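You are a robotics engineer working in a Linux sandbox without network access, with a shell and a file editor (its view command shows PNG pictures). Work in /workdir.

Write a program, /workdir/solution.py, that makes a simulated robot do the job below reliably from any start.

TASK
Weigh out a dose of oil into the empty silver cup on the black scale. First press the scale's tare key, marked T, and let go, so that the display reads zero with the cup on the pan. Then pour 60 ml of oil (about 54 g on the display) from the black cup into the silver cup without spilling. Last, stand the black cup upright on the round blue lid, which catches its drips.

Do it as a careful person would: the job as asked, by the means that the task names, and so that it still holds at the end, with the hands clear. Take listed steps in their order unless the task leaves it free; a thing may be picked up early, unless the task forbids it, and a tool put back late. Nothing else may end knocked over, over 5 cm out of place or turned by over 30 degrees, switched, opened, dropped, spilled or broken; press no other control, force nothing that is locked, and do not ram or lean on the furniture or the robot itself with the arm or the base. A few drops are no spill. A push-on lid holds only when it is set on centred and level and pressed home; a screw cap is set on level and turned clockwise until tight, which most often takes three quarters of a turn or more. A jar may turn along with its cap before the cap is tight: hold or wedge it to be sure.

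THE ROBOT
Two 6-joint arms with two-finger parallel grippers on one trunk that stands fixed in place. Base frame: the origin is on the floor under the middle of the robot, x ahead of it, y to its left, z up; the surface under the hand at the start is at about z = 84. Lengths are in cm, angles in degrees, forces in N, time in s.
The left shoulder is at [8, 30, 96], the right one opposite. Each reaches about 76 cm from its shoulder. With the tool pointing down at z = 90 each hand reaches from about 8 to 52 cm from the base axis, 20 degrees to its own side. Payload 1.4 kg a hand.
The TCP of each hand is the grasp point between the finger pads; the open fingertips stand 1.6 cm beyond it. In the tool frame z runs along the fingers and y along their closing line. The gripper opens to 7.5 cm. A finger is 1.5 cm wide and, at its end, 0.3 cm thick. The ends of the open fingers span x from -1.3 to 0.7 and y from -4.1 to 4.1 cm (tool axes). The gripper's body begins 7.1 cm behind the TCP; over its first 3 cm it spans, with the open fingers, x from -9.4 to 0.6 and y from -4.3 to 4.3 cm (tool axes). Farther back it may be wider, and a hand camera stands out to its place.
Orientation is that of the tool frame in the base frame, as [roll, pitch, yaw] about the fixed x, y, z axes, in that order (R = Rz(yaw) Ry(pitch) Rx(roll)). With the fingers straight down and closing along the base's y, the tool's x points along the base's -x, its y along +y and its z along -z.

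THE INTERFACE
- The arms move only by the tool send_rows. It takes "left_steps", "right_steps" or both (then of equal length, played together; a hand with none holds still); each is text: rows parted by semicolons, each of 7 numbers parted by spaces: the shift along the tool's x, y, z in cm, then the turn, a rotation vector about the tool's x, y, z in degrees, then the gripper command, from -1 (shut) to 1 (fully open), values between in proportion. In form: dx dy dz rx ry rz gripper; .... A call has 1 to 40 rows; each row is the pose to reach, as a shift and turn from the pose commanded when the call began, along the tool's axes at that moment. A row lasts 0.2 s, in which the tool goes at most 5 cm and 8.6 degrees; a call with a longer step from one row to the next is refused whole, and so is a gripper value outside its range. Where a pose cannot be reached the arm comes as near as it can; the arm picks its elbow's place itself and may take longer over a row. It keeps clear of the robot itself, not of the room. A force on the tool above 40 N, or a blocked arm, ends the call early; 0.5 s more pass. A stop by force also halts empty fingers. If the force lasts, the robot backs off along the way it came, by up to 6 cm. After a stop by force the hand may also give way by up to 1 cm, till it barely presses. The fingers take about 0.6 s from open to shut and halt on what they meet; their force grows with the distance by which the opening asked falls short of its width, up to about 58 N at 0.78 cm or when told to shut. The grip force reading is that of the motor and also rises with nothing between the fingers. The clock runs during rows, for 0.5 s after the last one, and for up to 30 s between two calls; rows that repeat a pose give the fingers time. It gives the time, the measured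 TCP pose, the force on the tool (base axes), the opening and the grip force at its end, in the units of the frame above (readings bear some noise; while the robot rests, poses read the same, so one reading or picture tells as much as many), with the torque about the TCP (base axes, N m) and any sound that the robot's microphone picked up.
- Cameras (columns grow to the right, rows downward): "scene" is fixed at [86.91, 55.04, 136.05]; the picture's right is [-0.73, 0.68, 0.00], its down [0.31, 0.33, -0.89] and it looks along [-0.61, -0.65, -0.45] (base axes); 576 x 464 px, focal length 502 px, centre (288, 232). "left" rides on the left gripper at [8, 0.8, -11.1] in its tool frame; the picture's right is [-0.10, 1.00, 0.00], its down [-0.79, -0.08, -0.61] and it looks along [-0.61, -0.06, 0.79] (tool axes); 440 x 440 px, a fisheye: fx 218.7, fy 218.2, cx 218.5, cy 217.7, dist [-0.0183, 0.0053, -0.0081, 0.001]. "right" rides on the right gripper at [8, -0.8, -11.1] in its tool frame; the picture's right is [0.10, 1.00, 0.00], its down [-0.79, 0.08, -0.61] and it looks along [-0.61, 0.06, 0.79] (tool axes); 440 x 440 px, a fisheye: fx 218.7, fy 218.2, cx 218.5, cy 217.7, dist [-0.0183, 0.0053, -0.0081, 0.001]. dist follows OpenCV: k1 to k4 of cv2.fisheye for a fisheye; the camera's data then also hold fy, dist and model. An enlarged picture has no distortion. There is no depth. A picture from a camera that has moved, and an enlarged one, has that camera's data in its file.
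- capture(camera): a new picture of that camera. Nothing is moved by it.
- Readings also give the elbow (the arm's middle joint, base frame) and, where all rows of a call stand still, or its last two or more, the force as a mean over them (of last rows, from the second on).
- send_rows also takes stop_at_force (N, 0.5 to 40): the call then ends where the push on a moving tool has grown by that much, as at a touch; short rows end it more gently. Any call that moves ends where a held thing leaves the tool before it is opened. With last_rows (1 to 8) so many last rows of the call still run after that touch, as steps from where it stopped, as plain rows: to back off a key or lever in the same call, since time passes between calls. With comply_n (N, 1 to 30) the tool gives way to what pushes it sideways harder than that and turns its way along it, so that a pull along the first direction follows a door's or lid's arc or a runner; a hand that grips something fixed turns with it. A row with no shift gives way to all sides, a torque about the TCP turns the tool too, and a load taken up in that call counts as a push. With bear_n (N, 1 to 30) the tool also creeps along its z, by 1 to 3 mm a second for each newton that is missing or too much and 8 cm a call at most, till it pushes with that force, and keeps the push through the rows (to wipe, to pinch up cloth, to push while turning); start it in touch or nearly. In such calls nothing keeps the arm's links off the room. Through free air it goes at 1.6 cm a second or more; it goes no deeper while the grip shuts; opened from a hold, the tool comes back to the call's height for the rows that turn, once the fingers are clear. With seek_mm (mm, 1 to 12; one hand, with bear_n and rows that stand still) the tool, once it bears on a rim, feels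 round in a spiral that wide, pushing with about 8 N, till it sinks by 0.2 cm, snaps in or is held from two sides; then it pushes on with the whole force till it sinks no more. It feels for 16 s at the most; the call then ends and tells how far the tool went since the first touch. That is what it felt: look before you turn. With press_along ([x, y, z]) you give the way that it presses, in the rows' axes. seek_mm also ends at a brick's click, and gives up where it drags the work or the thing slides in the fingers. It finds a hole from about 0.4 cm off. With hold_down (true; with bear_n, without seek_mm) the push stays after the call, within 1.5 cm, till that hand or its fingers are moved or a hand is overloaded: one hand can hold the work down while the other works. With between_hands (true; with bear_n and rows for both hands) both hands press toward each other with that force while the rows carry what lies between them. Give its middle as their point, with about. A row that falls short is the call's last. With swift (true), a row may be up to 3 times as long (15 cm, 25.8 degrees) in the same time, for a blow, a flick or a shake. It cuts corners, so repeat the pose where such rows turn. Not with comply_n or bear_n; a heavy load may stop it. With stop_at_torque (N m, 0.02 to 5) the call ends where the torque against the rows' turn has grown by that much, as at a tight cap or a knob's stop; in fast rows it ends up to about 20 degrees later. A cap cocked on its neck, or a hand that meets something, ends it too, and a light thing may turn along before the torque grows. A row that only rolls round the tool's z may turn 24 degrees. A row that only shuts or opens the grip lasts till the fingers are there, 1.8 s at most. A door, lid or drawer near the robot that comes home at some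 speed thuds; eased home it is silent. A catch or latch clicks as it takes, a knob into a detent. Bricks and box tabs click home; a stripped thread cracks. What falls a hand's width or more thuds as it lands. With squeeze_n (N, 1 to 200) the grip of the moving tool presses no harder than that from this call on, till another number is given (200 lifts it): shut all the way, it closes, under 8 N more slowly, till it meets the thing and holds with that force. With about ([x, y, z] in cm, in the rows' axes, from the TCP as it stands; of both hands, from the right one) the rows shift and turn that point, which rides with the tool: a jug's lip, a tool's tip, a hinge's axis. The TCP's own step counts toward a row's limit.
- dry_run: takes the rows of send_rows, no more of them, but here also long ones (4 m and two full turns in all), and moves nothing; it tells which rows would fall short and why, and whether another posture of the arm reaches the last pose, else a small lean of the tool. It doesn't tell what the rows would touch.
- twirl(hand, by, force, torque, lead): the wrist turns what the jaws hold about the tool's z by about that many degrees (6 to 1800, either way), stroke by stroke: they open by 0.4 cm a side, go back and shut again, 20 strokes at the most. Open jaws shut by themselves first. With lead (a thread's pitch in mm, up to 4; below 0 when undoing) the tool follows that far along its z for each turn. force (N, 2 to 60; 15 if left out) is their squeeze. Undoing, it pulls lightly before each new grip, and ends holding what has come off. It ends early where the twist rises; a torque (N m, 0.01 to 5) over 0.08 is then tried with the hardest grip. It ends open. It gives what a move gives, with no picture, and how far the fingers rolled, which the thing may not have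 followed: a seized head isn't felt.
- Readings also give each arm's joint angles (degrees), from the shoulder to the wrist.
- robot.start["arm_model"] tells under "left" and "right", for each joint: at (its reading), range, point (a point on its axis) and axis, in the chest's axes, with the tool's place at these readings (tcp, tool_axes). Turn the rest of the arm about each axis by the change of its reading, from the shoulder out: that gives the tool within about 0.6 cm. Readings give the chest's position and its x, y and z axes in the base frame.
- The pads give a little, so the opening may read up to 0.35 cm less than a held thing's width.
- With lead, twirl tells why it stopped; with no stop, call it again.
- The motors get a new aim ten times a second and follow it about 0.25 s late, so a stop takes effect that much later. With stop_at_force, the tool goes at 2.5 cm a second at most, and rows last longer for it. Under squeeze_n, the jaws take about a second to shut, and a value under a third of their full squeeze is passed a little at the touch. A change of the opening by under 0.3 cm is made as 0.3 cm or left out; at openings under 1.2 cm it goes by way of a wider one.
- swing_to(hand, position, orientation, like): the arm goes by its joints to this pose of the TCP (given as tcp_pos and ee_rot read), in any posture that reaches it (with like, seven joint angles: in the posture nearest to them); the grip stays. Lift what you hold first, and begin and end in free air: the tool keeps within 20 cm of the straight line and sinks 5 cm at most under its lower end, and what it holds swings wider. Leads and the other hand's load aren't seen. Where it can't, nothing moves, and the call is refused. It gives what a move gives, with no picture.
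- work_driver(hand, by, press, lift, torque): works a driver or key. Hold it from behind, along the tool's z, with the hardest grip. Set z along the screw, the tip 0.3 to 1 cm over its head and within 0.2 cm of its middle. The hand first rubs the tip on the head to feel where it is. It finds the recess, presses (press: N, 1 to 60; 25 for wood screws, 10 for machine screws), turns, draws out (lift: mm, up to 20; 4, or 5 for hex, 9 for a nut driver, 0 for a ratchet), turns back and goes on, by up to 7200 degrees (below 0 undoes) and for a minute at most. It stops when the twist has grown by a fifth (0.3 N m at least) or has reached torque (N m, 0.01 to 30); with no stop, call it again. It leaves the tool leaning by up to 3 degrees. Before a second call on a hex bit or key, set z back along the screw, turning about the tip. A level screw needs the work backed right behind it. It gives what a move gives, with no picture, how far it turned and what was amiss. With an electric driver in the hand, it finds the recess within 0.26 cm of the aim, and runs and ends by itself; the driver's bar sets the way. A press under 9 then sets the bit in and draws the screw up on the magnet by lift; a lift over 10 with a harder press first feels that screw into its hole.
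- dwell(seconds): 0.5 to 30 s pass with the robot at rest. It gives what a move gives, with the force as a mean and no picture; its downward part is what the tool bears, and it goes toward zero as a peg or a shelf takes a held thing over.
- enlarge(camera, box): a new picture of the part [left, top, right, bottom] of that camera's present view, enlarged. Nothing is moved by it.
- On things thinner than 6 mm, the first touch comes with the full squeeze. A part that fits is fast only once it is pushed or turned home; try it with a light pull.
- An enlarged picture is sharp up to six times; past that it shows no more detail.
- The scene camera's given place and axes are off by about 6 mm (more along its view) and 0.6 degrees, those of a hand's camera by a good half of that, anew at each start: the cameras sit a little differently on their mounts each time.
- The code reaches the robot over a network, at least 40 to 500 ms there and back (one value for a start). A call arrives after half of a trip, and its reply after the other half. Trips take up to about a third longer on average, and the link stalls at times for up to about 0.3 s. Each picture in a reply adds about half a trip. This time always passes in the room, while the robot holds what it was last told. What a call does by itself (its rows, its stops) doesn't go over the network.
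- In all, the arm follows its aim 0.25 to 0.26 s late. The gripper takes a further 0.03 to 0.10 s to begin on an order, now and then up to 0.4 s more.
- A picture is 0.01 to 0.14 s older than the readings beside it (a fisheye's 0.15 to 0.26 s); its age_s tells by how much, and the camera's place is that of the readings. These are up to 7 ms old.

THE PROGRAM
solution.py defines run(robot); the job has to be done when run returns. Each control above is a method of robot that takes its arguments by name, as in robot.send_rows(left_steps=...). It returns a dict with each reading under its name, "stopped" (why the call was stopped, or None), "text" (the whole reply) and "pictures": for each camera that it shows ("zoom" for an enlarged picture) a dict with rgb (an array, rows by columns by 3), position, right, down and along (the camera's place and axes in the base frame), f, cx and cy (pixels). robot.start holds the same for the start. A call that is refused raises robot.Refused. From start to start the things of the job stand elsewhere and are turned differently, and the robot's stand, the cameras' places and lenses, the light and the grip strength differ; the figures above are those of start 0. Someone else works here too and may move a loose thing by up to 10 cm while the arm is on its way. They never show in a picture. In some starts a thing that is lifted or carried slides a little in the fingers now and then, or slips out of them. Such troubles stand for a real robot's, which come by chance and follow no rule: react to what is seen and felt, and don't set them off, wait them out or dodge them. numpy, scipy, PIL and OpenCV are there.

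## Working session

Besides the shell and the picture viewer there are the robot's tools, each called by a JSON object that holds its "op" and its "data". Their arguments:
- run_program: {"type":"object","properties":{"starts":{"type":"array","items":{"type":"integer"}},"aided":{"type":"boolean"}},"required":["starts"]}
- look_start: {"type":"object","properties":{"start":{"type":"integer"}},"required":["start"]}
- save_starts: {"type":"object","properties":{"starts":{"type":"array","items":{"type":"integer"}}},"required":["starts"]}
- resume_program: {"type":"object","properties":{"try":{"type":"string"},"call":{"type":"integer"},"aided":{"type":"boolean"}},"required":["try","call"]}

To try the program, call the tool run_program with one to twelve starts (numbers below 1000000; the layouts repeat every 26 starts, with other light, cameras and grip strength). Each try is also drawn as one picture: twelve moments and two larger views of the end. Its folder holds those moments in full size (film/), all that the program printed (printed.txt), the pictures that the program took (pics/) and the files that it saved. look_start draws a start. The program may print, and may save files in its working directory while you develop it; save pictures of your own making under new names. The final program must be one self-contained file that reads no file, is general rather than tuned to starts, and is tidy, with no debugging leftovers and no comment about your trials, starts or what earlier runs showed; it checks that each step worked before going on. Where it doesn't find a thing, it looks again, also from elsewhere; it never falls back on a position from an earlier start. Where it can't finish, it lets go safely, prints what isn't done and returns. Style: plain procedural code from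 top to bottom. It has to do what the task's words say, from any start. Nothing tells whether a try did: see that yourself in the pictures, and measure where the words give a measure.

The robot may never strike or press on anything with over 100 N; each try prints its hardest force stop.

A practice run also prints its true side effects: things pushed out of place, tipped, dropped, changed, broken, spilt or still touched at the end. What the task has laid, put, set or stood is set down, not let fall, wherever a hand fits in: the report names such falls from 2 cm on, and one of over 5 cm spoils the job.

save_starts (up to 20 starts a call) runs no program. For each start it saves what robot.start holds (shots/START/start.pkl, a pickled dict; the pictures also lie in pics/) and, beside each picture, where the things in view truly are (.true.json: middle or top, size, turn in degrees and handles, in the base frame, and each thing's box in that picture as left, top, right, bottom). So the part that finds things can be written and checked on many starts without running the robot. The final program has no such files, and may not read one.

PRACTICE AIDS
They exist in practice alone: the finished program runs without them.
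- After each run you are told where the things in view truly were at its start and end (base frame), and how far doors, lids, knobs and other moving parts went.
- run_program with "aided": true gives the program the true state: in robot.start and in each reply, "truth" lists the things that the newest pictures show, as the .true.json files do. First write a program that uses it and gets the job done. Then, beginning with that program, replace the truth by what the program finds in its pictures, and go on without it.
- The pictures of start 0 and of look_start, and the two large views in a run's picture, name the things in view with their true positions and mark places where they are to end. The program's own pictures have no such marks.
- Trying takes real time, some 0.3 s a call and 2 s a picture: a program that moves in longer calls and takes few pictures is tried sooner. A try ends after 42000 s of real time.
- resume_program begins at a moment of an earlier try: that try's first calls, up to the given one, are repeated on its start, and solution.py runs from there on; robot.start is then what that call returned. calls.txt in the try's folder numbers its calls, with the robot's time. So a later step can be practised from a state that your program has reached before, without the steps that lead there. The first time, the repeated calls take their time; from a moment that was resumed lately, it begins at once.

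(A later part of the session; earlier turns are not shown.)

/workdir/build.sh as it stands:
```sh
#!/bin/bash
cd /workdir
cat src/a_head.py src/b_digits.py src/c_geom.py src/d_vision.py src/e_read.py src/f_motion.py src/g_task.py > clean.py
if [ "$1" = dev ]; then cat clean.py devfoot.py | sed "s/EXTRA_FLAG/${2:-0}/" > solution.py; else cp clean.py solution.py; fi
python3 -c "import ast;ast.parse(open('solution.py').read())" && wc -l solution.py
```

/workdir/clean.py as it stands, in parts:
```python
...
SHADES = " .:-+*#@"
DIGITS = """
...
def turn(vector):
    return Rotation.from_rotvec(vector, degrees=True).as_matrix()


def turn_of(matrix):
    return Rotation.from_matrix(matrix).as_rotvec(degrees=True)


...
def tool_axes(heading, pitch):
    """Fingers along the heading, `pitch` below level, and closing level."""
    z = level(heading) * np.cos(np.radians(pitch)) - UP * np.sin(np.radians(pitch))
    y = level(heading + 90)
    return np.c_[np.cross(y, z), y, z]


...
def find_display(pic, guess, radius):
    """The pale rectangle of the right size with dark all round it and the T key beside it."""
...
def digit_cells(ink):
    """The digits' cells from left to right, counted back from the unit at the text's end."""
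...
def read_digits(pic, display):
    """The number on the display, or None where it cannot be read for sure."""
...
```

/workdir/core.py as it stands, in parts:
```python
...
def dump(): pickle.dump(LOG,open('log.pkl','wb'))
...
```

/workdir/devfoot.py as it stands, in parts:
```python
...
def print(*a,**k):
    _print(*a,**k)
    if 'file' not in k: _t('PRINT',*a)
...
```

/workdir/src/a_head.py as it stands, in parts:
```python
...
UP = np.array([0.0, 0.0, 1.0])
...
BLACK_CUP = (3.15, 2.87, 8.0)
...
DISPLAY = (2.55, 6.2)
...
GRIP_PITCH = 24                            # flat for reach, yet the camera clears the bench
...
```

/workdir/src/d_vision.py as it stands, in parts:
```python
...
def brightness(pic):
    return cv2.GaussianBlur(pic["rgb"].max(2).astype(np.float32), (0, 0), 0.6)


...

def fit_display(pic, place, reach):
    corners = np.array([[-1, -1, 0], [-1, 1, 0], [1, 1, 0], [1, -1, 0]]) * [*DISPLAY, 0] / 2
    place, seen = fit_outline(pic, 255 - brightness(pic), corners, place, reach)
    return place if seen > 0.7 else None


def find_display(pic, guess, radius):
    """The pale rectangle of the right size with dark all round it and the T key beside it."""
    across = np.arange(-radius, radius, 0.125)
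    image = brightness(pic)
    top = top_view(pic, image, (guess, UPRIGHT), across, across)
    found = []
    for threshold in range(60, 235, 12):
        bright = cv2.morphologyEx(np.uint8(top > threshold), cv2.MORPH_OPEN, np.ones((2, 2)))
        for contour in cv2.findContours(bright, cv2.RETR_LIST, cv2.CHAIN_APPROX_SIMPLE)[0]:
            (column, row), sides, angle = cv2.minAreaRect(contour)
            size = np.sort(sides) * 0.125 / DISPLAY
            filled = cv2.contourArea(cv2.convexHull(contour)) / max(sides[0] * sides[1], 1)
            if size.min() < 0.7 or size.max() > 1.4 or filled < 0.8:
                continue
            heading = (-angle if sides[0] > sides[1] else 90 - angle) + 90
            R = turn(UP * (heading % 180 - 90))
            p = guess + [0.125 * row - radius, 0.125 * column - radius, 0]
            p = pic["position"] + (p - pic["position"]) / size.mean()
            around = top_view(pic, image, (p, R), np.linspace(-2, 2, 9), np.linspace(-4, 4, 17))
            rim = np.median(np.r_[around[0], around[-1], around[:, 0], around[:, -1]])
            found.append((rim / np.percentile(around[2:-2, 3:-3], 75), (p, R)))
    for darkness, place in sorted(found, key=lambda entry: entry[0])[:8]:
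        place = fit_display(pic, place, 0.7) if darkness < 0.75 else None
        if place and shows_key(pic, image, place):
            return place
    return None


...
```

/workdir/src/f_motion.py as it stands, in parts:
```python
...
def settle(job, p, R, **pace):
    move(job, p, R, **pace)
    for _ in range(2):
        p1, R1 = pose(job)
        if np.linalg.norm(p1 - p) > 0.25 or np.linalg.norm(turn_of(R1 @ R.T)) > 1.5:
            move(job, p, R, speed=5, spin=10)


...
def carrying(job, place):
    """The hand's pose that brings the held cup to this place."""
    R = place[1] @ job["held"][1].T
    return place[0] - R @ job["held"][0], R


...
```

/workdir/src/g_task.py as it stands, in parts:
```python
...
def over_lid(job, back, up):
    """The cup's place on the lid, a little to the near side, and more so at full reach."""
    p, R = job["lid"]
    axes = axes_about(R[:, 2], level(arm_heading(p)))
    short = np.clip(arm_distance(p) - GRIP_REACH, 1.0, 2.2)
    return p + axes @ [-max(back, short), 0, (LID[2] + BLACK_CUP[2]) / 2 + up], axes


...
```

```bash
cd /workdir; cat src/f_motion.py
```

```text
# ---------------------------------------------------------------- moving

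def pose(job, hand="right"):
    angles = Rotation.from_euler("xyz", job["reading"][hand + "_ee_rot"], degrees=True)
    return np.array(job["reading"][hand + "_tcp_pos"]), angles.as_matrix()


def send(job, aims, hand="right", **options):
    """Send poses of the base frame as rows. Tells whether the touch asked for was felt."""
    p0, R0 = job["aim"][hand]
    rows = [np.r_[(p - p0) @ R0, turn_of(R0.T @ R), job["grip"][hand]] for p, R in aims]
    text = ";".join(" ".join(f"{value:.3f}" for value in row) for row in rows)
    job["reading"] = job["robot"].send_rows(**{hand + "_steps": text}, **options)
    stopped = job["reading"]["stopped"]
    job["aim"][hand] = pose(job, hand) if stopped else aims[-1]
    if job["held"] and job["reading"]["right_gripper_width"] < 4.5:
        job["held"] = None
        raise RuntimeError("the black cup slipped out of the fingers")
    if stopped and "stop_at_force" not in options:
        raise RuntimeError(f"the {hand} arm was stopped: {stopped}")
    return bool(stopped)


def move(job, p, R, hand="right", speed=15, spin=30, **options):
    """Ease the hand to a pose. The aim moves by what the reading lacks, which undoes the sag."""
    (p0, R0), (p1, R1) = job["aim"][hand], pose(job, hand)
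    shift, by = p - p1, turn_of(R0 @ R1.T @ R @ R0.T)
    seconds = max(np.linalg.norm(shift) / speed, np.linalg.norm(by) / spin)
    count = int(np.clip(np.ceil(7.5 * seconds), 1, 39))
    shares = np.minimum(np.arange(1, count + 2) / count, 1)
    aims = [(p0 + k * shift, turn(k * by) @ R0) for k in shares**2 * (3 - 2 * shares)]
    return send(job, aims, hand, **options)


def settle(job, p, R, **pace):
    move(job, p, R, **pace)
    for _ in range(2):
        p1, R1 = pose(job)
        if np.linalg.norm(p1 - p) > 0.25 or np.linalg.norm(turn_of(R1 @ R.T)) > 1.5:
            move(job, p, R, speed=5, spin=10)


def set_fingers(job, command, **options):
    job["grip"]["right"] = command
    send(job, [job["aim"]["right"]] * 6, **options)


def park(job, hand):
    side = 1 if hand == "left" else -1
    move(job, np.array([34.0, 30.0 * side, CLEAR_HEIGHT + 2]), tool_axes(0, 80), hand, speed=22)


def rise(job):
    """Lift the right hand clear: straight up with the cup, else drawing back as it goes."""
    p, R = pose(job)
    climb = CLEAR_HEIGHT - p[2]
    if climb > 1:
        back = 0 if job["held"] else 0.7 * R[:, 2] * [1, 1, 0]
        move(job, p + climb * (UP - back), R, speed=7)


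def carrying(job, place):
    """The hand's pose that brings the held cup to this place."""
    R = place[1] @ job["held"][1].T
    return place[0] - R @ job["held"][0], R


def carried(job):
    """The held cup's place, with its x toward the fingertips."""
    p, R = pose(job)
    return p + R @ job["held"][0], R @ job["held"][1]


# ---------------------------------------------------------------- looking

def look(job, hand="right"):
    """A picture from the hand at rest. The right camera also checks how the held cup sits."""
    pic = job["robot"].capture(camera=hand)["pictures"][hand]
    if hand == "right" and job["held"]:
        follow_cup(job, pic)
        if not holds_well(job):
            raise RuntimeError("the black cup has slid too far in the fingers")
    return pic


def follow_cup(job, pic):
    """Note it if the cup has slid along its axis or swung about the line between the pads."""
    (p, R), (tcp, axes) = carried(job), pose(job)
    image, solid = brightness(pic), round_solid(BLACK_CUP)
    place, seen = fit_outline(pic, image, solid, (p, R), 0.7, 1.0)
    if seen < 0.65:
        guesses = [(tcp + swing @ (p - tcp - slide * R[:, 2]), swing @ R)
                   for swing in turn(np.outer([0, -12, 12], axes[:, 1])) for slide in range(-1, 4)]
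        other = max((fit_outline(pic, image, solid, guess, 1.0, 1.0, 6.0) for guess in guesses),
                    key=lambda fit: fit[1])
        if other[1] > seen + 0.08:
            place, seen = other
    shifted = np.linalg.norm(place[0] - p) > 0.25 or angle_between(place[1][:, 2], R[:, 2]) > 2
    if seen > 0.5 and shifted:
        note_hold(job, place)


def note_hold(job, cup):
    p, R = pose(job)
    job["held"] = (cup[0] - p) @ R, R.T @ axes_about(cup[1][:, 2], R[:, 2])


def holds_well(job):
    offset, axes = job["held"]
    strayed = np.linalg.norm(-offset @ axes - GRIP_POINT)
    return strayed < 1.3 and angle_between(axes[:, 2], UP @ tool_axes(0, GRIP_PITCH)) < 14


def find(job, pic, name, guess, radius):
    if name == "display":
        return find_display(pic, guess, radius + 4)
    if name == "black cup":
        return find_black_cup(pic, job["display"], guess, radius)
    if name == "silver cup":
        return find_silver_mouth(pic, guess, min(radius, 13))
    return find_lid(pic, guess, radius)


def search_area(job, name):
    """Middle and radius of the area in which a thing can be."""
    if name == "silver cup":
        p, R = job["display"]
        return p + R @ (PAN_MIDDLE + UP * SILVER_HEIGHT), 9
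    height = {"display": PAN_HEIGHT, "black cup": BLACK_CUP[2] / 2, "lid": LID[2] / 2}[name]
    return np.array([*WORK_AREA, BENCH + height]), WORK_RADIUS


def survey(job, names):
    """Search the bench from one viewpoint after another till these things are found."""
    rise(job)
    for x, y, heading, pitch in VIEWPOINTS:
        if job["held"]:
            middle = np.array([x, y, CLEAR_HEIGHT - GRIP_POINT[2]])
            move(job, *carrying(job, (middle, turn(UP * heading))), speed=8, spin=20)
        else:
            move(job, np.array([x, y, CLEAR_HEIGHT + 7]), tool_axes(heading, pitch), speed=22)
        pic = look(job)
        for name in list(names):
            place = find(job, pic, name, *search_area(job, name))
            if place:
                job[name] = place
                names = [other for other in names if other != name]
            elif name == "display":
                break
        if not names:
            return
    raise RuntimeError(f"cannot find the {names[0]}")


def locate(job, name):
    """Look at a thing again. Tells how far it is from where it was thought to be."""
    pic, before = look(job), job[name][0]
    place = find(job, pic, name, before, 4) or find(job, pic, name, before, 14)
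    if not place:
        survey(job, [name])
        return np.inf
    job[name] = place
    return np.linalg.norm(place[0] - before)


def approach(job, name, pose_at, stations, **pace):
    """Near a thing station by station, looking at it from each. Start over if it has moved."""
    for _ in range(4):
        for index, station in enumerate(stations):
            settle(job, *pose_at(job, *station), **pace)
            if locate(job, name) > (2 if index else 5):
                break
        else:
            return
        rise(job)
    raise RuntimeError(f"the {name} does not stay in one place")


def box_round(pic, point, radius):
    half = np.clip(radius * pic["f"] / np.linalg.norm(point - pic["position"]), 36, 150)
    middle = np.clip(project(pic, point), half, len(pic["rgb"]) - half)
    return [int(value) for value in np.r_[middle - half, middle + half]]


def enlarge(job, hand, box):
    return job["robot"].enlarge(camera=hand, box=box)["pictures"]["zoom"]


def watch_display(job, hand):
    """Find the display in this hand's view and choose the part of the view to read."""
    pic, guess = look(job, hand), job["display"][0]
    place = find_display(enlarge(job, hand, box_round(pic, guess, 10)), guess, 12)
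    place = place or find_display(pic, guess, 18)
    if not place:
        raise RuntimeError(f"the {hand} camera does not see the display")
    job["watch"] = hand, box_round(pic, place[0], 5), place


def read_display(job):
    hand, box, place = job["watch"]
    for _ in range(3):
        zoom = enlarge(job, hand, box)
        face = fit_display(zoom, place, 0.7)
        grams = read_digits(zoom, face) if face else None
        if grams is not None:
            return grams
    raise RuntimeError("cannot read the display")


def steady_grams(job):
    """The display's number once it has stopped changing."""
    grams = read_display(job)
    for _ in range(8):
        job["reading"] = job["robot"].dwell(seconds=1.0)
        before, grams = grams, read_display(job)
        if grams == before:
            break
    return grams
```

```bash
cd /workdir; cat src/g_task.py
```

```text
# ---------------------------------------------------------------- taring

def over_key(job, height):
    p, R = job["display"]
    key = p + R @ KEY
    axes = tool_axes(arm_heading(key), np.interp(arm_distance(key), [46, 62], [78, 55]))
    return key + height * R[:, 2] - axes @ FINGERTIP, axes


def tare(job):
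    job["grip"]["right"] = 1
    survey(job, ["display", "silver cup", "black cup", "lid"])
    if gap_to_scale(job["display"], job["silver cup"][0]) > -2.5:
        raise RuntimeError("the silver cup is not on the pan")
    job["grip"]["right"] = -1
    for force in (10, 18, 28):
        approach(job, "display", over_key, [(7,), (2.5,)])
        settle(job, *over_key(job, 1.5), speed=5)
        move(job, *over_key(job, -2 - force / 10), speed=3, stop_at_force=force)
        move(job, *over_key(job, 7))
        job["reading"] = job["robot"].dwell(seconds=1.0)
        watch_display(job, "right")
        if steady_grams(job) == 0:
            return
    raise RuntimeError("the display does not read zero")


# ---------------------------------------------------------------- handling the black cup

def grip_heading(job, p):
    """Along the arm, or turned so far that the camera under the hand misses the scale."""
    headings = arm_heading(p) + np.array([0, -8, 8, -16, 16, -24, 24])
    gaps = [gap_to_scale(job["display"], p - np.outer([13, 16, 19], level(h))).min() for h in headings]
    return headings[np.argmax(np.minimum(gaps, 2.5))]


def before_cup(job, back, up, pitch=GRIP_PITCH):
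    p, R = job["black cup"]
    axes = axes_about(R[:, 2], level(job["heading"]))
    return p + axes @ (GRIP_POINT + [-back, 0, up]), axes @ tool_axes(0, pitch)


def pick_up_cup(job):
    job["grip"]["right"] = 1
    job["heading"] = grip_heading(job, job["black cup"][0])
    move(job, *before_cup(job, 10, 11, 42))
    locate(job, "black cup")
    job["heading"] = grip_heading(job, job["black cup"][0])
    approach(job, "black cup", before_cup, [(10, 11, 42), (8, 3), (4, 0)])
    settle(job, *before_cup(job, 0, 0), speed=4)
    set_fingers(job, -1, squeeze_n=35)
    if abs(job["reading"]["right_gripper_width"] - 2 * BLACK_CUP[0]) > 0.7:
        set_fingers(job, 1)
        raise RuntimeError("the fingers missed the black cup")
    note_hold(job, job["black cup"])
    look(job)
    job["spot"] = carried(job)
    p, R = pose(job)
    settle(job, p + 3 * UP, R, speed=4)
    look(job)
    rise(job)
    look(job)


def set_down(job, place):
    """Lower the cup till the hand no longer follows, let go, and draw back."""
    p, R = carrying(job, place)
    settle(job, p + UP, R, speed=4)
    (aim, axes), heights = job["aim"]["right"], [np.inf, pose(job)[0][2]]
    for depth in np.arange(0.5, 6.1, 0.5):
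        send(job, [(aim - UP * (depth - rest), axes) for rest in (0.25, 0)])
        heights.append(pose(job)[0][2])
        if heights[-1] < p[2] + 0.5 and heights[-3] - heights[-1] < 0.2:
            break
    else:
        raise RuntimeError("the black cup does not come to rest")
    job["black cup"], job["held"] = carried(job), None
    set_fingers(job, 1)
    rise(job)


def put_cup_back(job):
    """Stand the cup where it was taken from, coming from above if it has left that spot."""
    if job["held"]:
        p, R = job["spot"]
        if np.linalg.norm((carried(job)[0] - p)[:2]) > 2:
            rise(job)
            settle(job, *carrying(job, (p + 12 * UP, R)), speed=8, spin=20)
        set_down(job, job["spot"])


# ---------------------------------------------------------------- pouring

def pour_pose(job, tilt, short=0.0, up=0.0):
    """The lip over the silver cup's middle, as low as the black cup's wall clears the rim."""
    p, R = job["silver cup"]
    axes = axes_about(job["plumb"], level(job["heading"]))
    side = level(POUR_SIDE)
    tipped = axes @ turn(np.cross(UP, side) * tilt)
    slant = np.radians(max(tilt, START_TILT))
    gap = (1.1 + 3.5 * np.cos(slant)) / np.sin(slant)
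    lip = p + axes @ (side * (0.4 - short) + UP * (gap + up))
    return carrying(job, (lip - tipped @ (side * BLACK_CUP[0] + UP * BLACK_CUP[2] / 2), tipped))


def tilt_now(job):
    return angle_between(carried(job)[1][:, 2], job["plumb"])


def tilt_to(job, tilt):
    """Follow the part of the silver cup's mouth that shows beside the black cup, and tilt on."""
    pic = look(job)
    image, cup = brightness(pic), carried(job)
    hidden = project(pic, cup[0] + outline(pic, 1.06 * round_solid(BLACK_CUP), cup, 40))
    cv2.fillConvexPoly(image, np.int32(hidden), 0)
    place, seen = fit_outline(pic, image, round_solid(SILVER_MOUTH), job["silver cup"], 0.6, 0.1, 0.5)
    if seen < 0.15:
        raise RuntimeError("the silver cup is no longer under the lip")
    job["silver cup"] = place
    move(job, *pour_pose(job, tilt), speed=4, spin=8)


def meter_out(job):
    """Tilt in steps that shrink as the dose nears, then tip back to stop the flow."""
    grams = read_display(job)
    while grams < DOSE:
        tilt = tilt_now(job)
        if tilt > 95:
            raise RuntimeError(f"the black cup ran dry at {grams} g")
        job["drained to"] = max(job["drained to"], tilt)
        dry_step = min(job["drained to"] - 5 - tilt, 8)
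        tilt_to(job, tilt + max(np.clip((DOSE - grams) / 7, 0.4, 2.5), dry_step))
        grams = steady_grams(job) if grams > 15 else read_display(job)
    move(job, *pour_pose(job, START_TILT), speed=8, spin=25)


def pour(job):
    if not job["held"]:
        pick_up_cup(job)
    job["heading"], job["plumb"] = arm_heading(job["silver cup"][0]) + POUR_YAW, UP
    approach(job, "silver cup", pour_pose, [(0, 7, 3), (0, 5, 0.5)], speed=8, spin=20)
    job["plumb"] = job["silver cup"][1][:, 2]
    offset, heading, pitch = WATCH_POINTS[job["attempt"] % len(WATCH_POINTS)]
    try:
        move(job, job["display"][0] + offset, tool_axes(heading, pitch), "left")
        watch_display(job, "left")
        for _ in range(3):
            grams = steady_grams(job)
            if grams >= DOSE - 2:
                print(f"The display reads {grams} g.")
                return
            settle(job, *pour_pose(job, START_TILT), speed=4, spin=12)
            meter_out(job)
        raise RuntimeError("the dose does not hold")
    finally:
        if job["held"]:
            move(job, *pour_pose(job, 0, 5, 1.5), speed=6, spin=20)
        park(job, "left")


# ---------------------------------------------------------------- the lid

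def over_lid(job, back, up):
    """The cup's place on the lid, a little to the near side, and more so at full reach."""
    p, R = job["lid"]
    axes = axes_about(R[:, 2], level(arm_heading(p)))
    short = np.clip(arm_distance(p) - GRIP_REACH, 1.0, 2.2)
    return p + axes @ [-max(back, short), 0, (LID[2] + BLACK_CUP[2]) / 2 + up], axes


def stand_on_lid(job):
    if not job["held"]:
        pick_up_cup(job)
    approach(job, "lid", lambda job, *station: carrying(job, over_lid(job, *station)),
             [(9, 9), (2, 2.5)], speed=8, spin=20)
    set_down(job, over_lid(job, 0, 0))
    survey(job, ["lid", "black cup"])
    (cup, axes), lid = job["black cup"], job["lid"][0]
    if np.linalg.norm((cup - lid)[:2]) > LID[0] - BLACK_CUP[1] or angle_between(axes[:, 2], UP) > 15:
        raise RuntimeError("the black cup does not stand on the lid")


# ---------------------------------------------------------------- the job

def carry_out(job, step):
    """Try a step until it works, each time from a clear height and with no doubtful hold."""
    for attempt in range(6):
        job["attempt"] = attempt
        try:
            if job["held"] and not holds_well(job):
                put_cup_back(job)
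            if attempt:
                rise(job)
            step(job)
            return True
        except (RuntimeError, job["robot"].Refused) as trouble:
            print(f"{step.__name__}: {trouble}")
    return False


def raise_hands(job):
    park(job, "right")
    park(job, "left")


def run(robot):
    job = {"robot": robot, "reading": robot.start, "grip": {"left": 1, "right": 1},
           "held": None, "drained to": 0}
    job["aim"] = {hand: pose(job, hand) for hand in ("left", "right")}
    steps = [(raise_hands, "raising the hands"),
             (tare, "taring the scale"),
             (pour, f"pouring {DOSE} g of oil"),
             (stand_on_lid, "standing the black cup on the lid")]
    for index, (step, _) in enumerate(steps):
        if not carry_out(job, step):
            carry_out(job, put_cup_back)
            print("Not done:", ", ".join(words for _, words in steps[index:]))
            return
    print("Done.")
```

```bash
cd /workdir; cat devfoot.py; cat mkdig.py; cat labels.json; cat inkv.py; cat rep.py; ls runs; cat src/b_digits.py
```

```text
# ======== development tracing
import pickle as _pickle, sys as _sys, traceback as _tb, time as _time
_T=open('trace.txt','w'); _LOG=[]; _J={}; _INK=[]; _TRUTH={}
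def _t(*a):
    r=_J['job']['reading'] if _J else {'t':0}
    print('%6.1f'%r['t'],*a,file=_T,flush=True)
def _r(v,n=1): return ' '.join(('%.'+str(n)+'f')%x for x in np.ravel(v))
def _caller():
    f=_sys._getframe(2); n=[]
    while f and f.f_code.co_name not in('carry_out','run','_run'):
        if not f.f_code.co_name.startswith('_'): n.append(f.f_code.co_name)
        f=f.f_back
    return '<'.join(n[:3])
class _Proxy:
    def __init__(s,r): s.r=r; s.start=r.start; s.Refused=r.Refused
    def __getattr__(s,n):
        f=getattr(s.r,n)
        def _g(**k):
            r=f(**k)
            for t in r.get('truth') or []: _TRUTH[t['name']]=t
            if n in('capture','enlarge'):
                pic=r['pictures']['zoom' if n=='enlarge' else k['camera']]
                _LOG.append(dict(name='%d'%len(_LOG),who=_caller(),pic={a:b for a,b in pic.items()},truth=r.get('truth'),held=_J['job']['held'],read={a:b for a,b in _J['job']['reading'].items() if a not in('pictures','truth','text')}))
                if n=='capture': _t('  pic',len(_LOG)-1,k['camera'],_caller())
            if r.get('stopped'): _t('  STOP',r['stopped'][:400])
            if n=='send_rows' and any(w in r['text'].lower() for w in('sound','heard','thud','short')): _t('  TEXT',[l for l in r['text'].split('\n') if any(w in l.lower() for w in('sound','heard','thud','short'))])
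            return r
        return _g
def _wrap(name,after):
    f=globals()[name]
    def _w(*a,**k):
        if a and isinstance(a[0],dict) and 'robot' in a[0]: _J['job']=a[0]
        r=f(*a,**k); after(r,*a,**k); return r
    _w.__name__=name; globals()[name]=_w
def _after_move(r,job,p,R,hand='right',**k):
    q,Q=pose(job,hand); d=job['reading']
    _t('move',hand[0],_r(p),'| err',_r(q-p,2),'|',_r(turn_of(Q@R.T)),'| sag',_r(q-job['aim'][hand][0]),'| F',_r(d[hand+'_contact_force'],0),'| w',d['right_gripper_width'],_caller())
def _after_send(r,job,aims,hand='right',**k):
    if _sys._getframe(2).f_code.co_name!='move':
        q,Q=pose(job,hand); c=_TRUTH.get('drip cup')
        _t('send',_r(q,2),'| sag',_r(q-job['aim'][hand][0]),'|',_r(turn_of(Q@job['aim'][hand][1].T)),'| F',_r(job['reading'][hand+'_contact_force'],0),'| w',job['reading']['right_gripper_width'],c and (c['foot_top_z'],c['tilt']),_caller())
def _after_round(r,pic,image,shape,guess,radius,*a,**k):
    _t('  find',{BLACK_CUP:'cup',LID:'lid',SILVER_MOUTH:'mouth'}[shape],'r',radius,'seen %.2f'%r[1],*(() if r[0] is None else (_r(r[0][0]),'| d',_r(r[0][0]-guess),'| lean',_r(turn_of(r[0][1])))))
def _after_display(r,pic,guess,radius): _t('  find display',None if r is None else _r(r[0])+' | '+_r(turn_of(r[1])))
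def _after_digits(r,pic,face):
    ink=display_ink(pic,face); _INK.append((ink,r,len(_LOG)-1)); _LOG[-1]['face']=face
    shades=np.float32([[SHADES.index(c) for c in line[1:-1]] for line in DIGITS.split("\n")[1:]])
    pats=[cv2.resize(part,None,fx=3,fy=3) for part in np.hsplit(shades,10)]
    sc=[np.sort([cv2.matchTemplate(c,p,cv2.TM_CCOEFF_NORMED).max() for p in pats])[::-1][:2] for c in digit_cells(ink)]
    job=_J['job']
    _t('  GRAMS',r,'pic',len(_LOG)-1,_r(sc,2),'tilt %.1f'%tilt_now(job) if job['held'] and 'plumb' in job else '')
def _after_fit(r,pic,image,solid,place,reach,*a,**k):
    if _caller().startswith('tilt_to'): _t('  track seen %.2f'%r[1],_r(r[0][0]))
    if _caller().startswith('follow_cup') and reach<0.9:
        _t('  follow',reach,'seen %.2f'%r[1],'d',_r((r[0][0]-place[0])@place[1],2),'|',_r(turn_of(place[1].T@r[0][1])))
def _after_hold(r,job,cup): _t('  HOLD',_r(-job['held'][0]@job['held'][1],2),'|',_r(turn_of(job['held'][1]@tool_axes(0,GRIP_PITCH))))
_wrap('pose',lambda *a,**k:None)
for _n,_f in dict(move=_after_move,send=_after_send,find_round=_after_round,find_display=_after_display,read_digits=_after_digits,fit_outline=_after_fit,note_hold=_after_hold).items(): _wrap(_n,_f)
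import os as _os
_EXTRA=EXTRA_FLAG
def _after_read(r,job):
    if _EXTRA and job['held'] and r and job['watch'][0]=='left':
        lp=[e for e in _LOG if e['who'].startswith('look<watch_display')][-1]['pic']
        u=project(lp,job['watch'][2][0]+[10.4,0,6]); job['robot'].enlarge(camera='left',box=[int(u[0]-55),int(u[1]-55),int(u[0]+55),int(u[1]+55)]); _LOG[-1]['who']='stream'
def _after_meter(r,job):
    if _EXTRA:
        for _ in range(8): job['reading']=job['robot'].dwell(seconds=1.0); _rd(job)
_rd=read_display
_wrap('read_display',_after_read); _wrap('meter_out',_after_meter)
_print=print
def print(*a,**k):
    _print(*a,**k)
    if 'file' not in k: _t('PRINT',*a)
_run=run
def run(robot):
    try: _run(_Proxy(robot))
    except Exception: print(_tb.format_exc())
    finally:
        _pickle.dump(_LOG,open('log.pkl','wb')); _pickle.dump(_INK,open('ink.pkl','wb'))
import pickle,sys,os
from PIL import Image,ImageDraw,ImageFont
exec(''.join(open(f'src/{n}.py').read() for n in ['a_head','c_geom','d_vision','e_read']))
DIGIT_PITCH=25
def old_samples():
    lab={'005_start0':dict(Z25=0,Z30=0,Z45=0,Z48=3,Z51=10,Z54=19,Z57=30,Zend=30),'006_start0':dict(Z40=0,Z45=0,Z48=0,Z51=4,Z54=11,Z57=20,Z60=30,Z63=37,Z=42,Zend=40)}
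    out=[]
    for run,l in lab.items():
        for n,r in pickle.load(open(f'runs/{run}/log.pkl','rb')):
            if n in l:
                pic=r['pictures']['zoom']; pl=find_display(pic,np.array([39.4,-12,85.8]),10)
                out.append((display_ink(pic,pl),l[n]))
    return out
def all_samples():
    import json
    S=old_samples()
    for run,fix in json.load(open('labels.json')).items():
        L=pickle.load(open(f'runs/{run}/log.pkl','rb')); zeros=0
        for ink,r,k in pickle.load(open(f'runs/{run}/ink.pkl','rb')):
            v=fix.get(str(k),r); zeros+=v==0
            if v is None or (v==0 and zeros>4): continue
            face=L[k].get('face') or find_display(L[k]['pic'],np.array([39.4,-12,85.8]),12)
            S.append((display_ink(L[k]['pic'],face),v))
    return S
def build(samples):
    cells={d:[] for d in range(10)}
    for ink,v in samples:
        cs=digit_cells(ink)
        if len(cs)!=len(str(v)): print('count?',v,len(cs)); continue
        for c,ch in zip(cs,str(v)): cells[int(ch)].append(c)
    cols=[]
    for d in range(10):
        if cells[d]:
            ref=cells[d][0][5:41,5:29]
            for it in range(2):
                al=[]
                for c in cells[d]:
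                    m=cv2.matchTemplate(c,ref,cv2.TM_CCOEFF_NORMED); y,x=np.unravel_index(m.argmax(),m.shape); al.append(c[y:y+36,x:x+24])
                ref=np.mean(al,0)
        else:
            im=Image.new('L',(200,200)); ImageDraw.Draw(im).text((20,20),str(d),fill=255,font=ImageFont.load_default(140),stroke_width=4)
            a=np.array(im.crop(im.getbbox()).resize((20,32),Image.LANCZOS))/255.
            ref=np.zeros((36,24),np.float32); ref[2:34,2:22]=a; ref=cv2.GaussianBlur(ref,(0,0),1)
        cols.append(cv2.resize(ref.astype(np.float32),(8,12),interpolation=cv2.INTER_AREA))
    A=np.hstack(cols); lines=['|'+''.join(' .:-+*#@'[int(min(7,round(v*7.2)))] for v in row)+'|' for row in A]
    print({d:len(c) for d,c in cells.items()})
    open('src/b_digits.py','w').write('\n# The display\'s digits, three pixels to a sign, and how far apart they stand.\nDIGIT_PITCH = 25\nSHADES = " .:-+*#@"\nDIGITS = """\n'+'\n'.join(lines)+'"""\n')
    print('\n'.join(lines))
if __name__=='__main__':
    build(all_samples())
{"010_start0":{"50":46}}import pickle,sys,numpy as np,cv2
# usage: inkv.py cols run [run...]
cols=int(sys.argv[1]); ims=[]
for run in sys.argv[2:]:
    last=None
    for ink,r,k in pickle.load(open(f'runs/{run}/ink.pkl','rb')):
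        im=np.pad(np.uint8(255*(1-ink)),((12,2),(2,2)),constant_values=200); cv2.putText(im,f'{k}:{r}',(2,10),0,0.38,0,1); ims.append(im)
while len(ims)%cols: ims.append(ims[0]*0)
cv2.imwrite('v/a.png',np.vstack([np.hstack(ims[i:i+cols]) for i in range(0,len(ims),cols)]))
import sys,re,pickle,glob,numpy as np
exec(open('clean.py').read())
def report(d,full):
    T=open(d+'/trace.txt').read().split('\n')
    g=[(l.split()[2],l.split()[-1]) for l in T if 'GRAMS' in l and 'tilt' in l]
    seq=[];last=None
    for v,t in g:
        if v=='0': continue
        t=round(float(t)*2)/2
        seq.append((' |%g '%t if last is None or abs(t-last)>0.3 else ',')+v); last=t
    def mn(pat):
        v=[float(m.group(1)) for l in T for m in [re.search(pat,l)] if m]; return '%.2f'%min(v) if v else '-'
    sc=[]
    for l in T:
        if 'GRAMS' in l:
            v=[float(x) for x in l.split('tilt')[0].split()[5:]]; sc+=list(zip(v[::2],v[1::2]))
    sc=np.array(sc) if sc else np.zeros((1,2))
    L=pickle.load(open(d+'/log.pkl','rb')); geo=[]
    for e in L:
        if e['who'].startswith('look<tilt_to') and e['truth']:
            t={x['name']:x for x in e['truth']}
            if 'drip cup' not in t or 'oil cup' not in t: continue
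            c=np.array(t['drip cup']['centre']); m=np.array(t['oil cup']['centre'])+[0,0,3.5]; ph=np.radians(t['drip cup']['tilt'])
            ax=carried({'reading':e['read'],'held':e['held']})[1][:,2]; dd=unit(ax*[1,1,0]); ax=dd*np.sin(ph)+UP*np.cos(ph)
            lip=c+4*ax+3.15*(dd*np.cos(ph)-UP*np.sin(ph))
            rim=m+3.1*np.array([level(a) for a in range(0,360,5)])-c; h=rim@ax; rr=np.linalg.norm(rim-np.outer(h,ax),axis=1)-(3.01+0.035*h)
            cl=np.hypot(np.maximum(rr,0),np.maximum(np.abs(h)-4,0)).min()
            if ph>0.7: geo.append([(lip-m)@dd,(lip-m)@np.cross(UP,dd),cl])
    s=d.split('/')[-1]+' cup '+mn(r'find cup.*seen (\S+)')+' mouth '+mn(r'find mouth.*seen (\S+)')+' lid '+mn(r'find lid.*seen (\S+)')+' follow '+mn(r'follow.*seen (\S+)')+' track '+mn(r'track seen (\S+)')+' ocr %.2f/%.2f'%(sc[:,0].min(),(sc[:,0]-sc[:,1]).min())
    s+=' holds %d stops %d'%(sum('HOLD' in l for l in T),sum('STOP' in l for l in T))+' wide %d'%sum(' r 14 ' in l or ' r 13 ' in l for l in T)
    if geo: geo=np.array(geo); s+=' lip %.1f..%.1f side %.1f..%.1f clear %.1f'%(geo[:,0].min(),geo[:,0].max(),geo[:,1].min(),geo[:,1].max(),geo[:,2].min())
    print(s)
    ex=[l.strip()[:110] for l in T if ('TEXT' in l and 'click' not in l) or ('STOP' in l and 'as was asked' not in l) or 'display None' in l]
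    if ex: print('   ',ex[:5])
    if full: print('   ',''.join(seq))
full='-f' in sys.argv
for a in sys.argv[1:]:
    if a!='-f':
        for d in sorted(glob.glob(f'runs/{a}*')): report(d,full)
003_start0
004_start0
005_start0
006_start0
007_start13
007_start20
007_start29
007_start7
008_start0
009_start0
010_start0
011_start21
011_start40
012_start1
012_start2
012_start3
012_start4
012_start40
012_start5

# The display's digits, three pixels to a sign, and how far apart they stand.
DIGIT_PITCH = 25
SHADES = " .:-+*#@"
DIGITS = """
|  .:--:.   :--:   :-+-:.  :-+-:.    :--: .-++++-  .:+-:..:------  .::.    :-+-:.|
| .+#@@#- .-#@#-  :#@@@#-.-#@@@#-   .*@@- -@@@@@# .+@@@@+.*@@@@@@ :#@@#:  :#@@@#-|
|.:##++## -##@@- .*@*-*@*.*@*-*@*   -#@@- -@#-:::.:#@++##:-+++*@@ *@++@*..*@#+*@*|
|.-@*..*# :--#@- .++: -@#.-+: -@#  :*#@@- -@*..  .+@*....:   .-#*.##..*#.:#@-.-##|
|.+@+..+@   .*@-     .+@*   .:*@* .+#+*@- -@#*#*:.*@*-+-..   :##-.*#::##.:#@- :#@|
|.+@+..+@   .*@-    .-##-  .+#@*: :#+:*@- -@@#@@#.*@@@@@*   .+@+. -@@@@+ .*@*:+@@|
|.+@+..+@.  .*@- . .+##-..  -*##+.*#:.*@- :+-::*@.*@#:-##.  :##: .*@**@*. -#@@@@@|
|:+@*..+@.  .*@-...+##-. . . .-##-##**#@#      +@+*@+ .+@:  -@*. :@*..*@:..:+++##|
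|:-#*..*@.  .*@-.:-##-.  :+*: :##:*###@@#.:+: .+@*+#+..*@-..*@+  -@+  +@:..::.:##|
|.:*@**@#.:-+#@*+:*@#+++-:*@*+*@# ...:*@+.-##++##.:*#++##: :##-  .##--##..-#*+*@+|
|..-#@@#-.-##@@##:*#####* :*#@@#-    .+#- .+####-  -*###-. :*#:   -#@@#- .:+#@#*:|
|   .--:. .::::::..::::::  .:-:.      ...   .::.    .::.   .::.    .::.    .:::. |"""
```

```bash
cd /workdir; cat > inkv.py <<'E'
import pickle,sys,numpy as np,cv2
# usage: inkv.py cols run [run...]   (only non-zero readings)
cols=int(sys.argv[1]); ims=[]
for run in sys.argv[2:]:
    last=-1
    for ink,r,k in pickle.load(open(f'runs/{run}/ink.pkl','rb')):
        if r==last and r is not None: continue
        last=r
        im=np.pad(np.uint8(255*(1-ink)),((12,2),(2,2)),constant_values=200); cv2.putText(im,f'{run[-2:]}/{k}:{r}',(2,10),0,0.38,0,1); ims.append(im)
while len(ims)%cols: ims.append(ims[0]*0)
cv2.imwrite('v/a.png',np.vstack([np.hstack(ims[i:i+cols]) for i in range(0,len(ims),cols)]))
E
python3 inkv.py 10 011_start21 012_start1 012_start2 012_start3 012_start4 012_start40 012_start5
```

```text
(no output)
```

View /workdir/v/a.png

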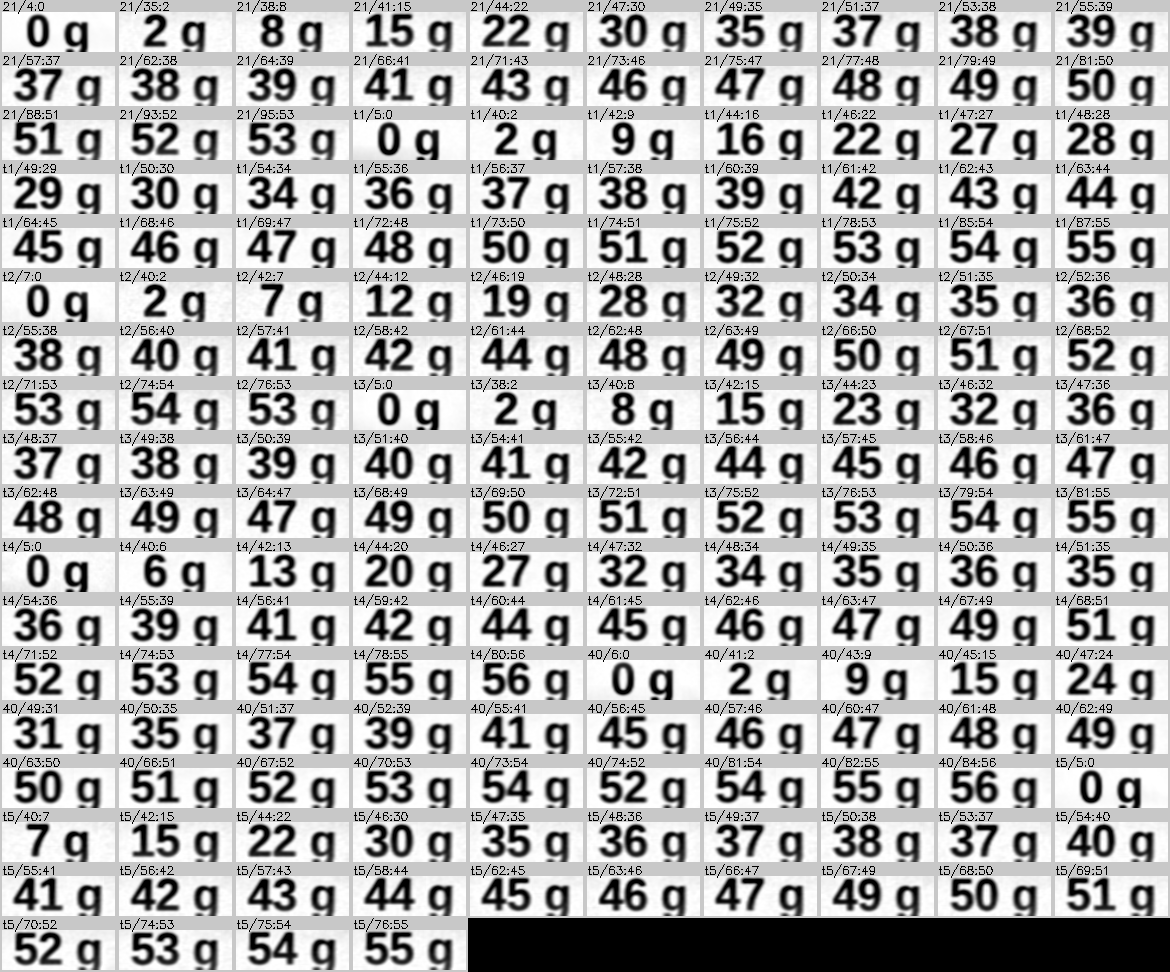

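```bash
cd /workdir; python3 - <<'E'
import json
l=json.load(open('labels.json'))
for r in '011_start21 012_start1 012_start2 012_start3 012_start4 012_start40 012_start5'.split(): l[r]={}
json.dump(l,open('labels.json','w'))
E
python3 mkdig.py; ./build.sh dev 0
cat > ocrchk.py <<'E'
import pickle,glob,sys
exec(open('clean.py').read())
shades=np.float32([[SHADES.index(c) for c in line[1:-1]] for line in DIGITS.split("\n")[1:]])
pats=[cv2.resize(part,None,fx=3,fy=3) for part in np.hsplit(shades,10)]
for d in sorted(glob.glob('runs/*/ink.pkl')):
    if d[5:8]<'011': continue
    w=[];bad=0
    for ink,r,k in pickle.load(open(d,'rb')):
        t=''
        for c in digit_cells(ink):
            s=np.array([cv2.matchTemplate(c,p,cv2.TM_CCOEFF_NORMED).max() for p in pats]); o=np.argsort(-s); t+=str(o[0]); w.append((s[o[0]],s[o[0]]-s[o[1]],o[0],o[1]))
        bad+= str(r)!=t
    if w: w=np.array(w); print(d,'min score %.2f'%w[:,0].min(),'min margin',np.round(w[w[:,1].argmin()],2),'diff',bad)
E
python3 ocrchk.py
```

```text
{0: 66, 1: 34, 2: 55, 3: 97, 4: 99, 5: 138, 6: 23, 7: 28, 8: 17, 9: 22}
|  .:++:.   :++:   :-+-:.  :-+-:.    .++: .-++++-   :++:. :------  .-++-.  :-+-: |
| .+@@@#+ .-#@@-  :#@@@#- -#@@@#-   .*@@- -@@@@@#  -@@@@+.*@@@@@@ :#@@@@* -#@@@#:|
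| :#@++@# -##@@- .*@*-*@#.*@*-*@#   -@@@- -@#-:::.:#@++##.:++++@@.+@#--#@.*@*-*@*|
|.-@*..*@ :-:#@- .++: :@#.-+. :@#  .###@- -@*..  .-@*. ...    -@*:+@*..#@:#@- :@#|
|.+@+..+@   .*@-     .+@*   .:+@* .+#+*@- -@#*#*:.+@*-+-..   .*@-.-@#--##:#@: :##|
|.+@+. +@   .*@-    .-@@-   +@@*: :#+.*@- -@@##@#.*@@@@@*    -@*. .+@@@@-.*@+:+@@|
|.+@+. +@.  .*@- . .+@@-..  -*##-.*#:.*@- :+-.:*@:*@#:-#@   .#@- .:##++#* -#@@@@#|
|:+@*..+@:  .*@- ..+@#-  . . .:##-@#**#@#.     +@-*@+ .+@:  -@*. -*@+ .*@..:++-##|
|.-@*..*@:  .*#- .-##:   :+*: :##-####@@#.-+: .+@++@+..*@- .*@+  -*@- .+@:::. :#*|
|..##++##..-+#@*-:*@#+++-.*@*-*@# ....*@+.-##-+##.:##++##: .##-  :+@*:-##.+#*-*#-|
|  -#@@#- -######:*###### :*####-    .+#- .+####-  -####-  :##:  ..+####+ :*###+.|
|   .:-.  .:::::: .:::::.  .:-:.      .:.   :::.    .::.   .::.    .:::.   .:::. |
863 solution.py
runs/011_start21/ink.pkl min score 0.93 min margin [0.96 0.14 6.   8.  ] diff 0
runs/011_start40/ink.pkl min score 0.72 min margin [0.72 0.06 2.   7.  ] diff 3
runs/012_start1/ink.pkl min score 0.93 min margin [0.94 0.13 6.   5.  ] diff 0
runs/012_start2/ink.pkl min score 0.94 min margin [0.96 0.14 6.   8.  ] diff 0
runs/012_start3/ink.pkl min score 0.94 min margin [0.95 0.14 8.   6.  ] diff 0
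runs/012_start4/ink.pkl min score 0.94 min margin [0.95 0.13 6.   5.  ] diff 0
runs/012_start40/ink.pkl min score 0.94 min margin [0.96 0.14 8.   6.  ] diff 0
runs/012_start5/ink.pkl min score 0.94 min margin [0.96 0.14 6.   8.  ] diff 0
```

```bash
cd /workdir; grep -n "display" runs/012_start2/trace.txt | head -20; cat lm.py
```

```text
5:   6.5   find display 49.7 -12.6 84.8 | 0.0 -1.2 -1.2
13:  12.5   find display 49.8 -11.8 84.8 | 0.7 -0.1 -1.0
18:  15.9   find display 48.0 -13.9 87.4 | 0.9 10.4 -0.3
24:  22.1   find display 49.7 -12.0 85.0 | -0.3 0.4 -1.5
29:  25.9   find display 49.7 -11.5 85.1 | -0.2 0.1 -0.8
36:  33.3   pic 5 right look<watch_display<tare
37:  33.3   find display 49.7 -11.6 84.9 | 0.3 1.6 -0.6
83:  77.0   pic 18 left look<watch_display<pour
84:  77.0   find display 50.7 -14.6 85.4 | -2.1 0.4 2.9
201: 148.4 PRINT The display reads 53 g.
import sys,pickle,numpy as np,cv2
# usage: lm.py size cols run:name,name ...
size,cols=int(sys.argv[1]),int(sys.argv[2]); ims=[]
for a in sys.argv[3:]:
    run,names=a.split(':'); L=pickle.load(open(f'runs/{run}/log.pkl','rb'))
    for n in names.split(','):
        k=None
        if '#' in n: n,k=n.split('#')
        es=[e for e in L if e['name']==n]
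        for e in (es if k is None else es[int(k):][:1]):
            im=e['pic']['rgb']; im=im[::-1,::-1] if im.shape[0]==im.shape[1] else im
            im=cv2.resize(np.ascontiguousarray(im),(size,size),interpolation=cv2.INTER_AREA if size<440 else cv2.INTER_CUBIC)
            cv2.putText(im,run.split('start')[1]+' '+n,(3,12),0,0.45,(255,60,60),1); ims.append(im)
while len(ims)%cols: ims.append(ims[0]*0)
cv2.imwrite('v/a.png',np.vstack([np.hstack(ims[i:i+cols]) for i in range(0,len(ims),cols)])[...,::-1])
```

```bash
cd /workdir; cat > t7.py <<'E'
import pickle,glob,sys
exec(open('clean.py').read())
L=pickle.load(open('runs/012_start2/log.pkl','rb'))
pic=L[2]['pic']; print(L[2]['who'])
_f=fit_outline
def fit_outline(pic,image,solid,place,reach,*a,**k):
    r=_f(pic,image,solid,place,reach,*a,**k); print(np.round(place[0],1),np.round(turn_of(place[1])),'->',np.round(r[0][0],1),np.round(turn_of(r[0][1]),1),round(r[1],2)); return r
shows_key_=shows_key
def shows_key(*a): print('  key',shows_key_(*a)); return False
find_display(pic,np.array([49.8,-11.8,84.8]),8)
E
python3 t7.py; python3 lm.py 440 2 012_start2:2,4
```

```text
look<locate<approach
[ 50.3 -11.   84.5] [0. 0. 0.] -> [ 49.7 -11.5  85.1] [-0.3  0.3 -0.8] 1.0
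  key True
[ 47.6 -14.2  87.9] [ 0.  0. -5.] -> [ 48.  -13.9  87.4] [ 0.7 10.4 -0.6] 0.71
  key True
[ 48.2 -13.7  87.2] [ 0.  0. -4.] -> [ 48.1 -13.8  87.2] [1.9 9.9 0.5] 0.72
  key True
[ 50.4 -10.9  84.4] [0. 0. 0.] -> [ 49.7 -11.5  85.1] [-0.4  0.2 -0.9] 1.0
  key True
[ 50.4 -10.9  84.4] [0. 0. 0.] -> [ 49.7 -11.5  85.1] [-0.4  0.2 -0.9] 1.0
  key True
[ 51.3 -10.1  83.3] [0. 0. 0.] -> [ 49.8 -11.5  85.1] [-0.   0.  -0.7] 0.99
  key True
```

View /workdir/v/a.png

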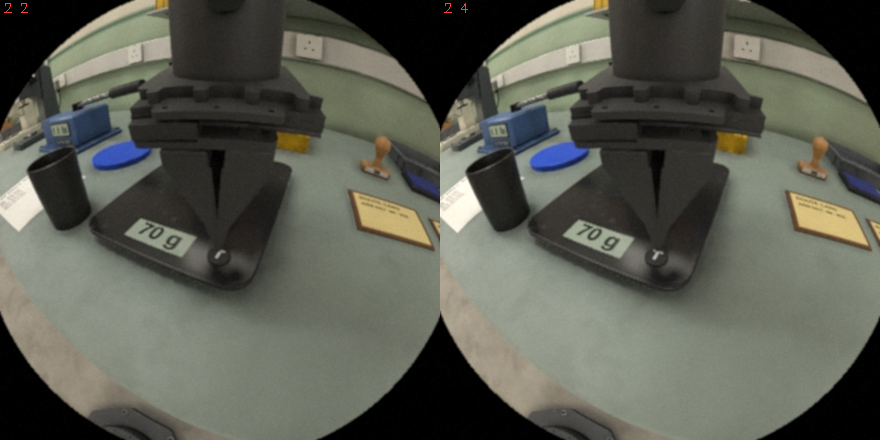

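```bash
cd /workdir; python3 - <<'E'
import re
def sub(f,a,b):
    s=open(f).read(); assert s.count(a)==1,(f,a,s.count(a)); open(f,'w').write(s.replace(a,b))
f='src/d_vision.py'
sub(f,'''def fit_display(pic, place, reach):
    corners = np.array([[-1, -1, 0], [-1, 1, 0], [1, 1, 0], [1, -1, 0]]) * [*DISPLAY, 0] / 2
    place, seen = fit_outline(pic, 255 - brightness(pic), corners, place, reach)
    return place if seen > 0.7 else None
''','''def fit_display(pic, image, place):
    corners = np.array([[-1, -1, 0], [-1, 1, 0], [1, 1, 0], [1, -1, 0]]) * [*DISPLAY, 0] / 2
    return fit_outline(pic, 255 - image, corners, place, 0.7)
''')
sub(f,'''    for darkness, place in sorted(found, key=lambda entry: entry[0])[:8]:
        place = fit_display(pic, place, 0.7) if darkness < 0.75 else None
        if place and shows_key(pic, image, place):
            return place
    return None
''','''    found.sort(key=lambda entry: entry[0])
    fits = [fit_display(pic, image, place) for darkness, place in found[:8] if darkness < 0.75]
    fits = [fit for fit in fits if fit[1] > 0.7 and shows_key(pic, image, fit[0])]
    return max(fits, key=lambda fit: fit[1])[0] if fits else None
''')
f='src/f_motion.py'
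sub(f,'''        face = fit_display(zoom, place, 0.7)
        grams = read_digits(zoom, face) if face else None
''','''        face, seen = fit_display(zoom, brightness(zoom), place)
        grams = read_digits(zoom, face) if seen > 0.7 else None
''')
sub(f,'if seen > 0.5 and shifted:','if seen > 0.38 and shifted:')
sub(f,'''def carried(job):''','''def standing(job, place):
    """The same for standing it there. If it has swung in the fingers, it may lean a little."""
    lean = np.clip(turn_of(tool_axes(0, GRIP_PITCH) @ job["held"][1])[1], -8, 8)
    edge = BLACK_CUP[1] * abs(np.sin(np.radians(lean)))
    return carrying(job, (place[0] + edge * UP, place[1] @ turn([0, lean, 0])))


def carried(job):''')
f='src/g_task.py'
sub(f,'''    p, R = carrying(job, place)
    settle(job, p + UP, R, speed=4)''','''    p, R = standing(job, place)
    settle(job, p + UP, R, speed=4)''')
sub(f,'''lambda job, *station: carrying(job, over_lid(job, *station)),''','''lambda job, *station: standing(job, over_lid(job, *station)),''')
sub(f,'gap = (1.1 + 3.5 * np.cos(slant)) / np.sin(slant)','gap = (1.5 + 3.3 * np.cos(slant)) / np.sin(slant)')
sub(f,'side * (0.4 - short)','side * (0.2 - short)')
E
./build.sh dev 0; python3 t7.py | tail -3
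```

```text
868 solution.py
  key True
  key True
  key True
```

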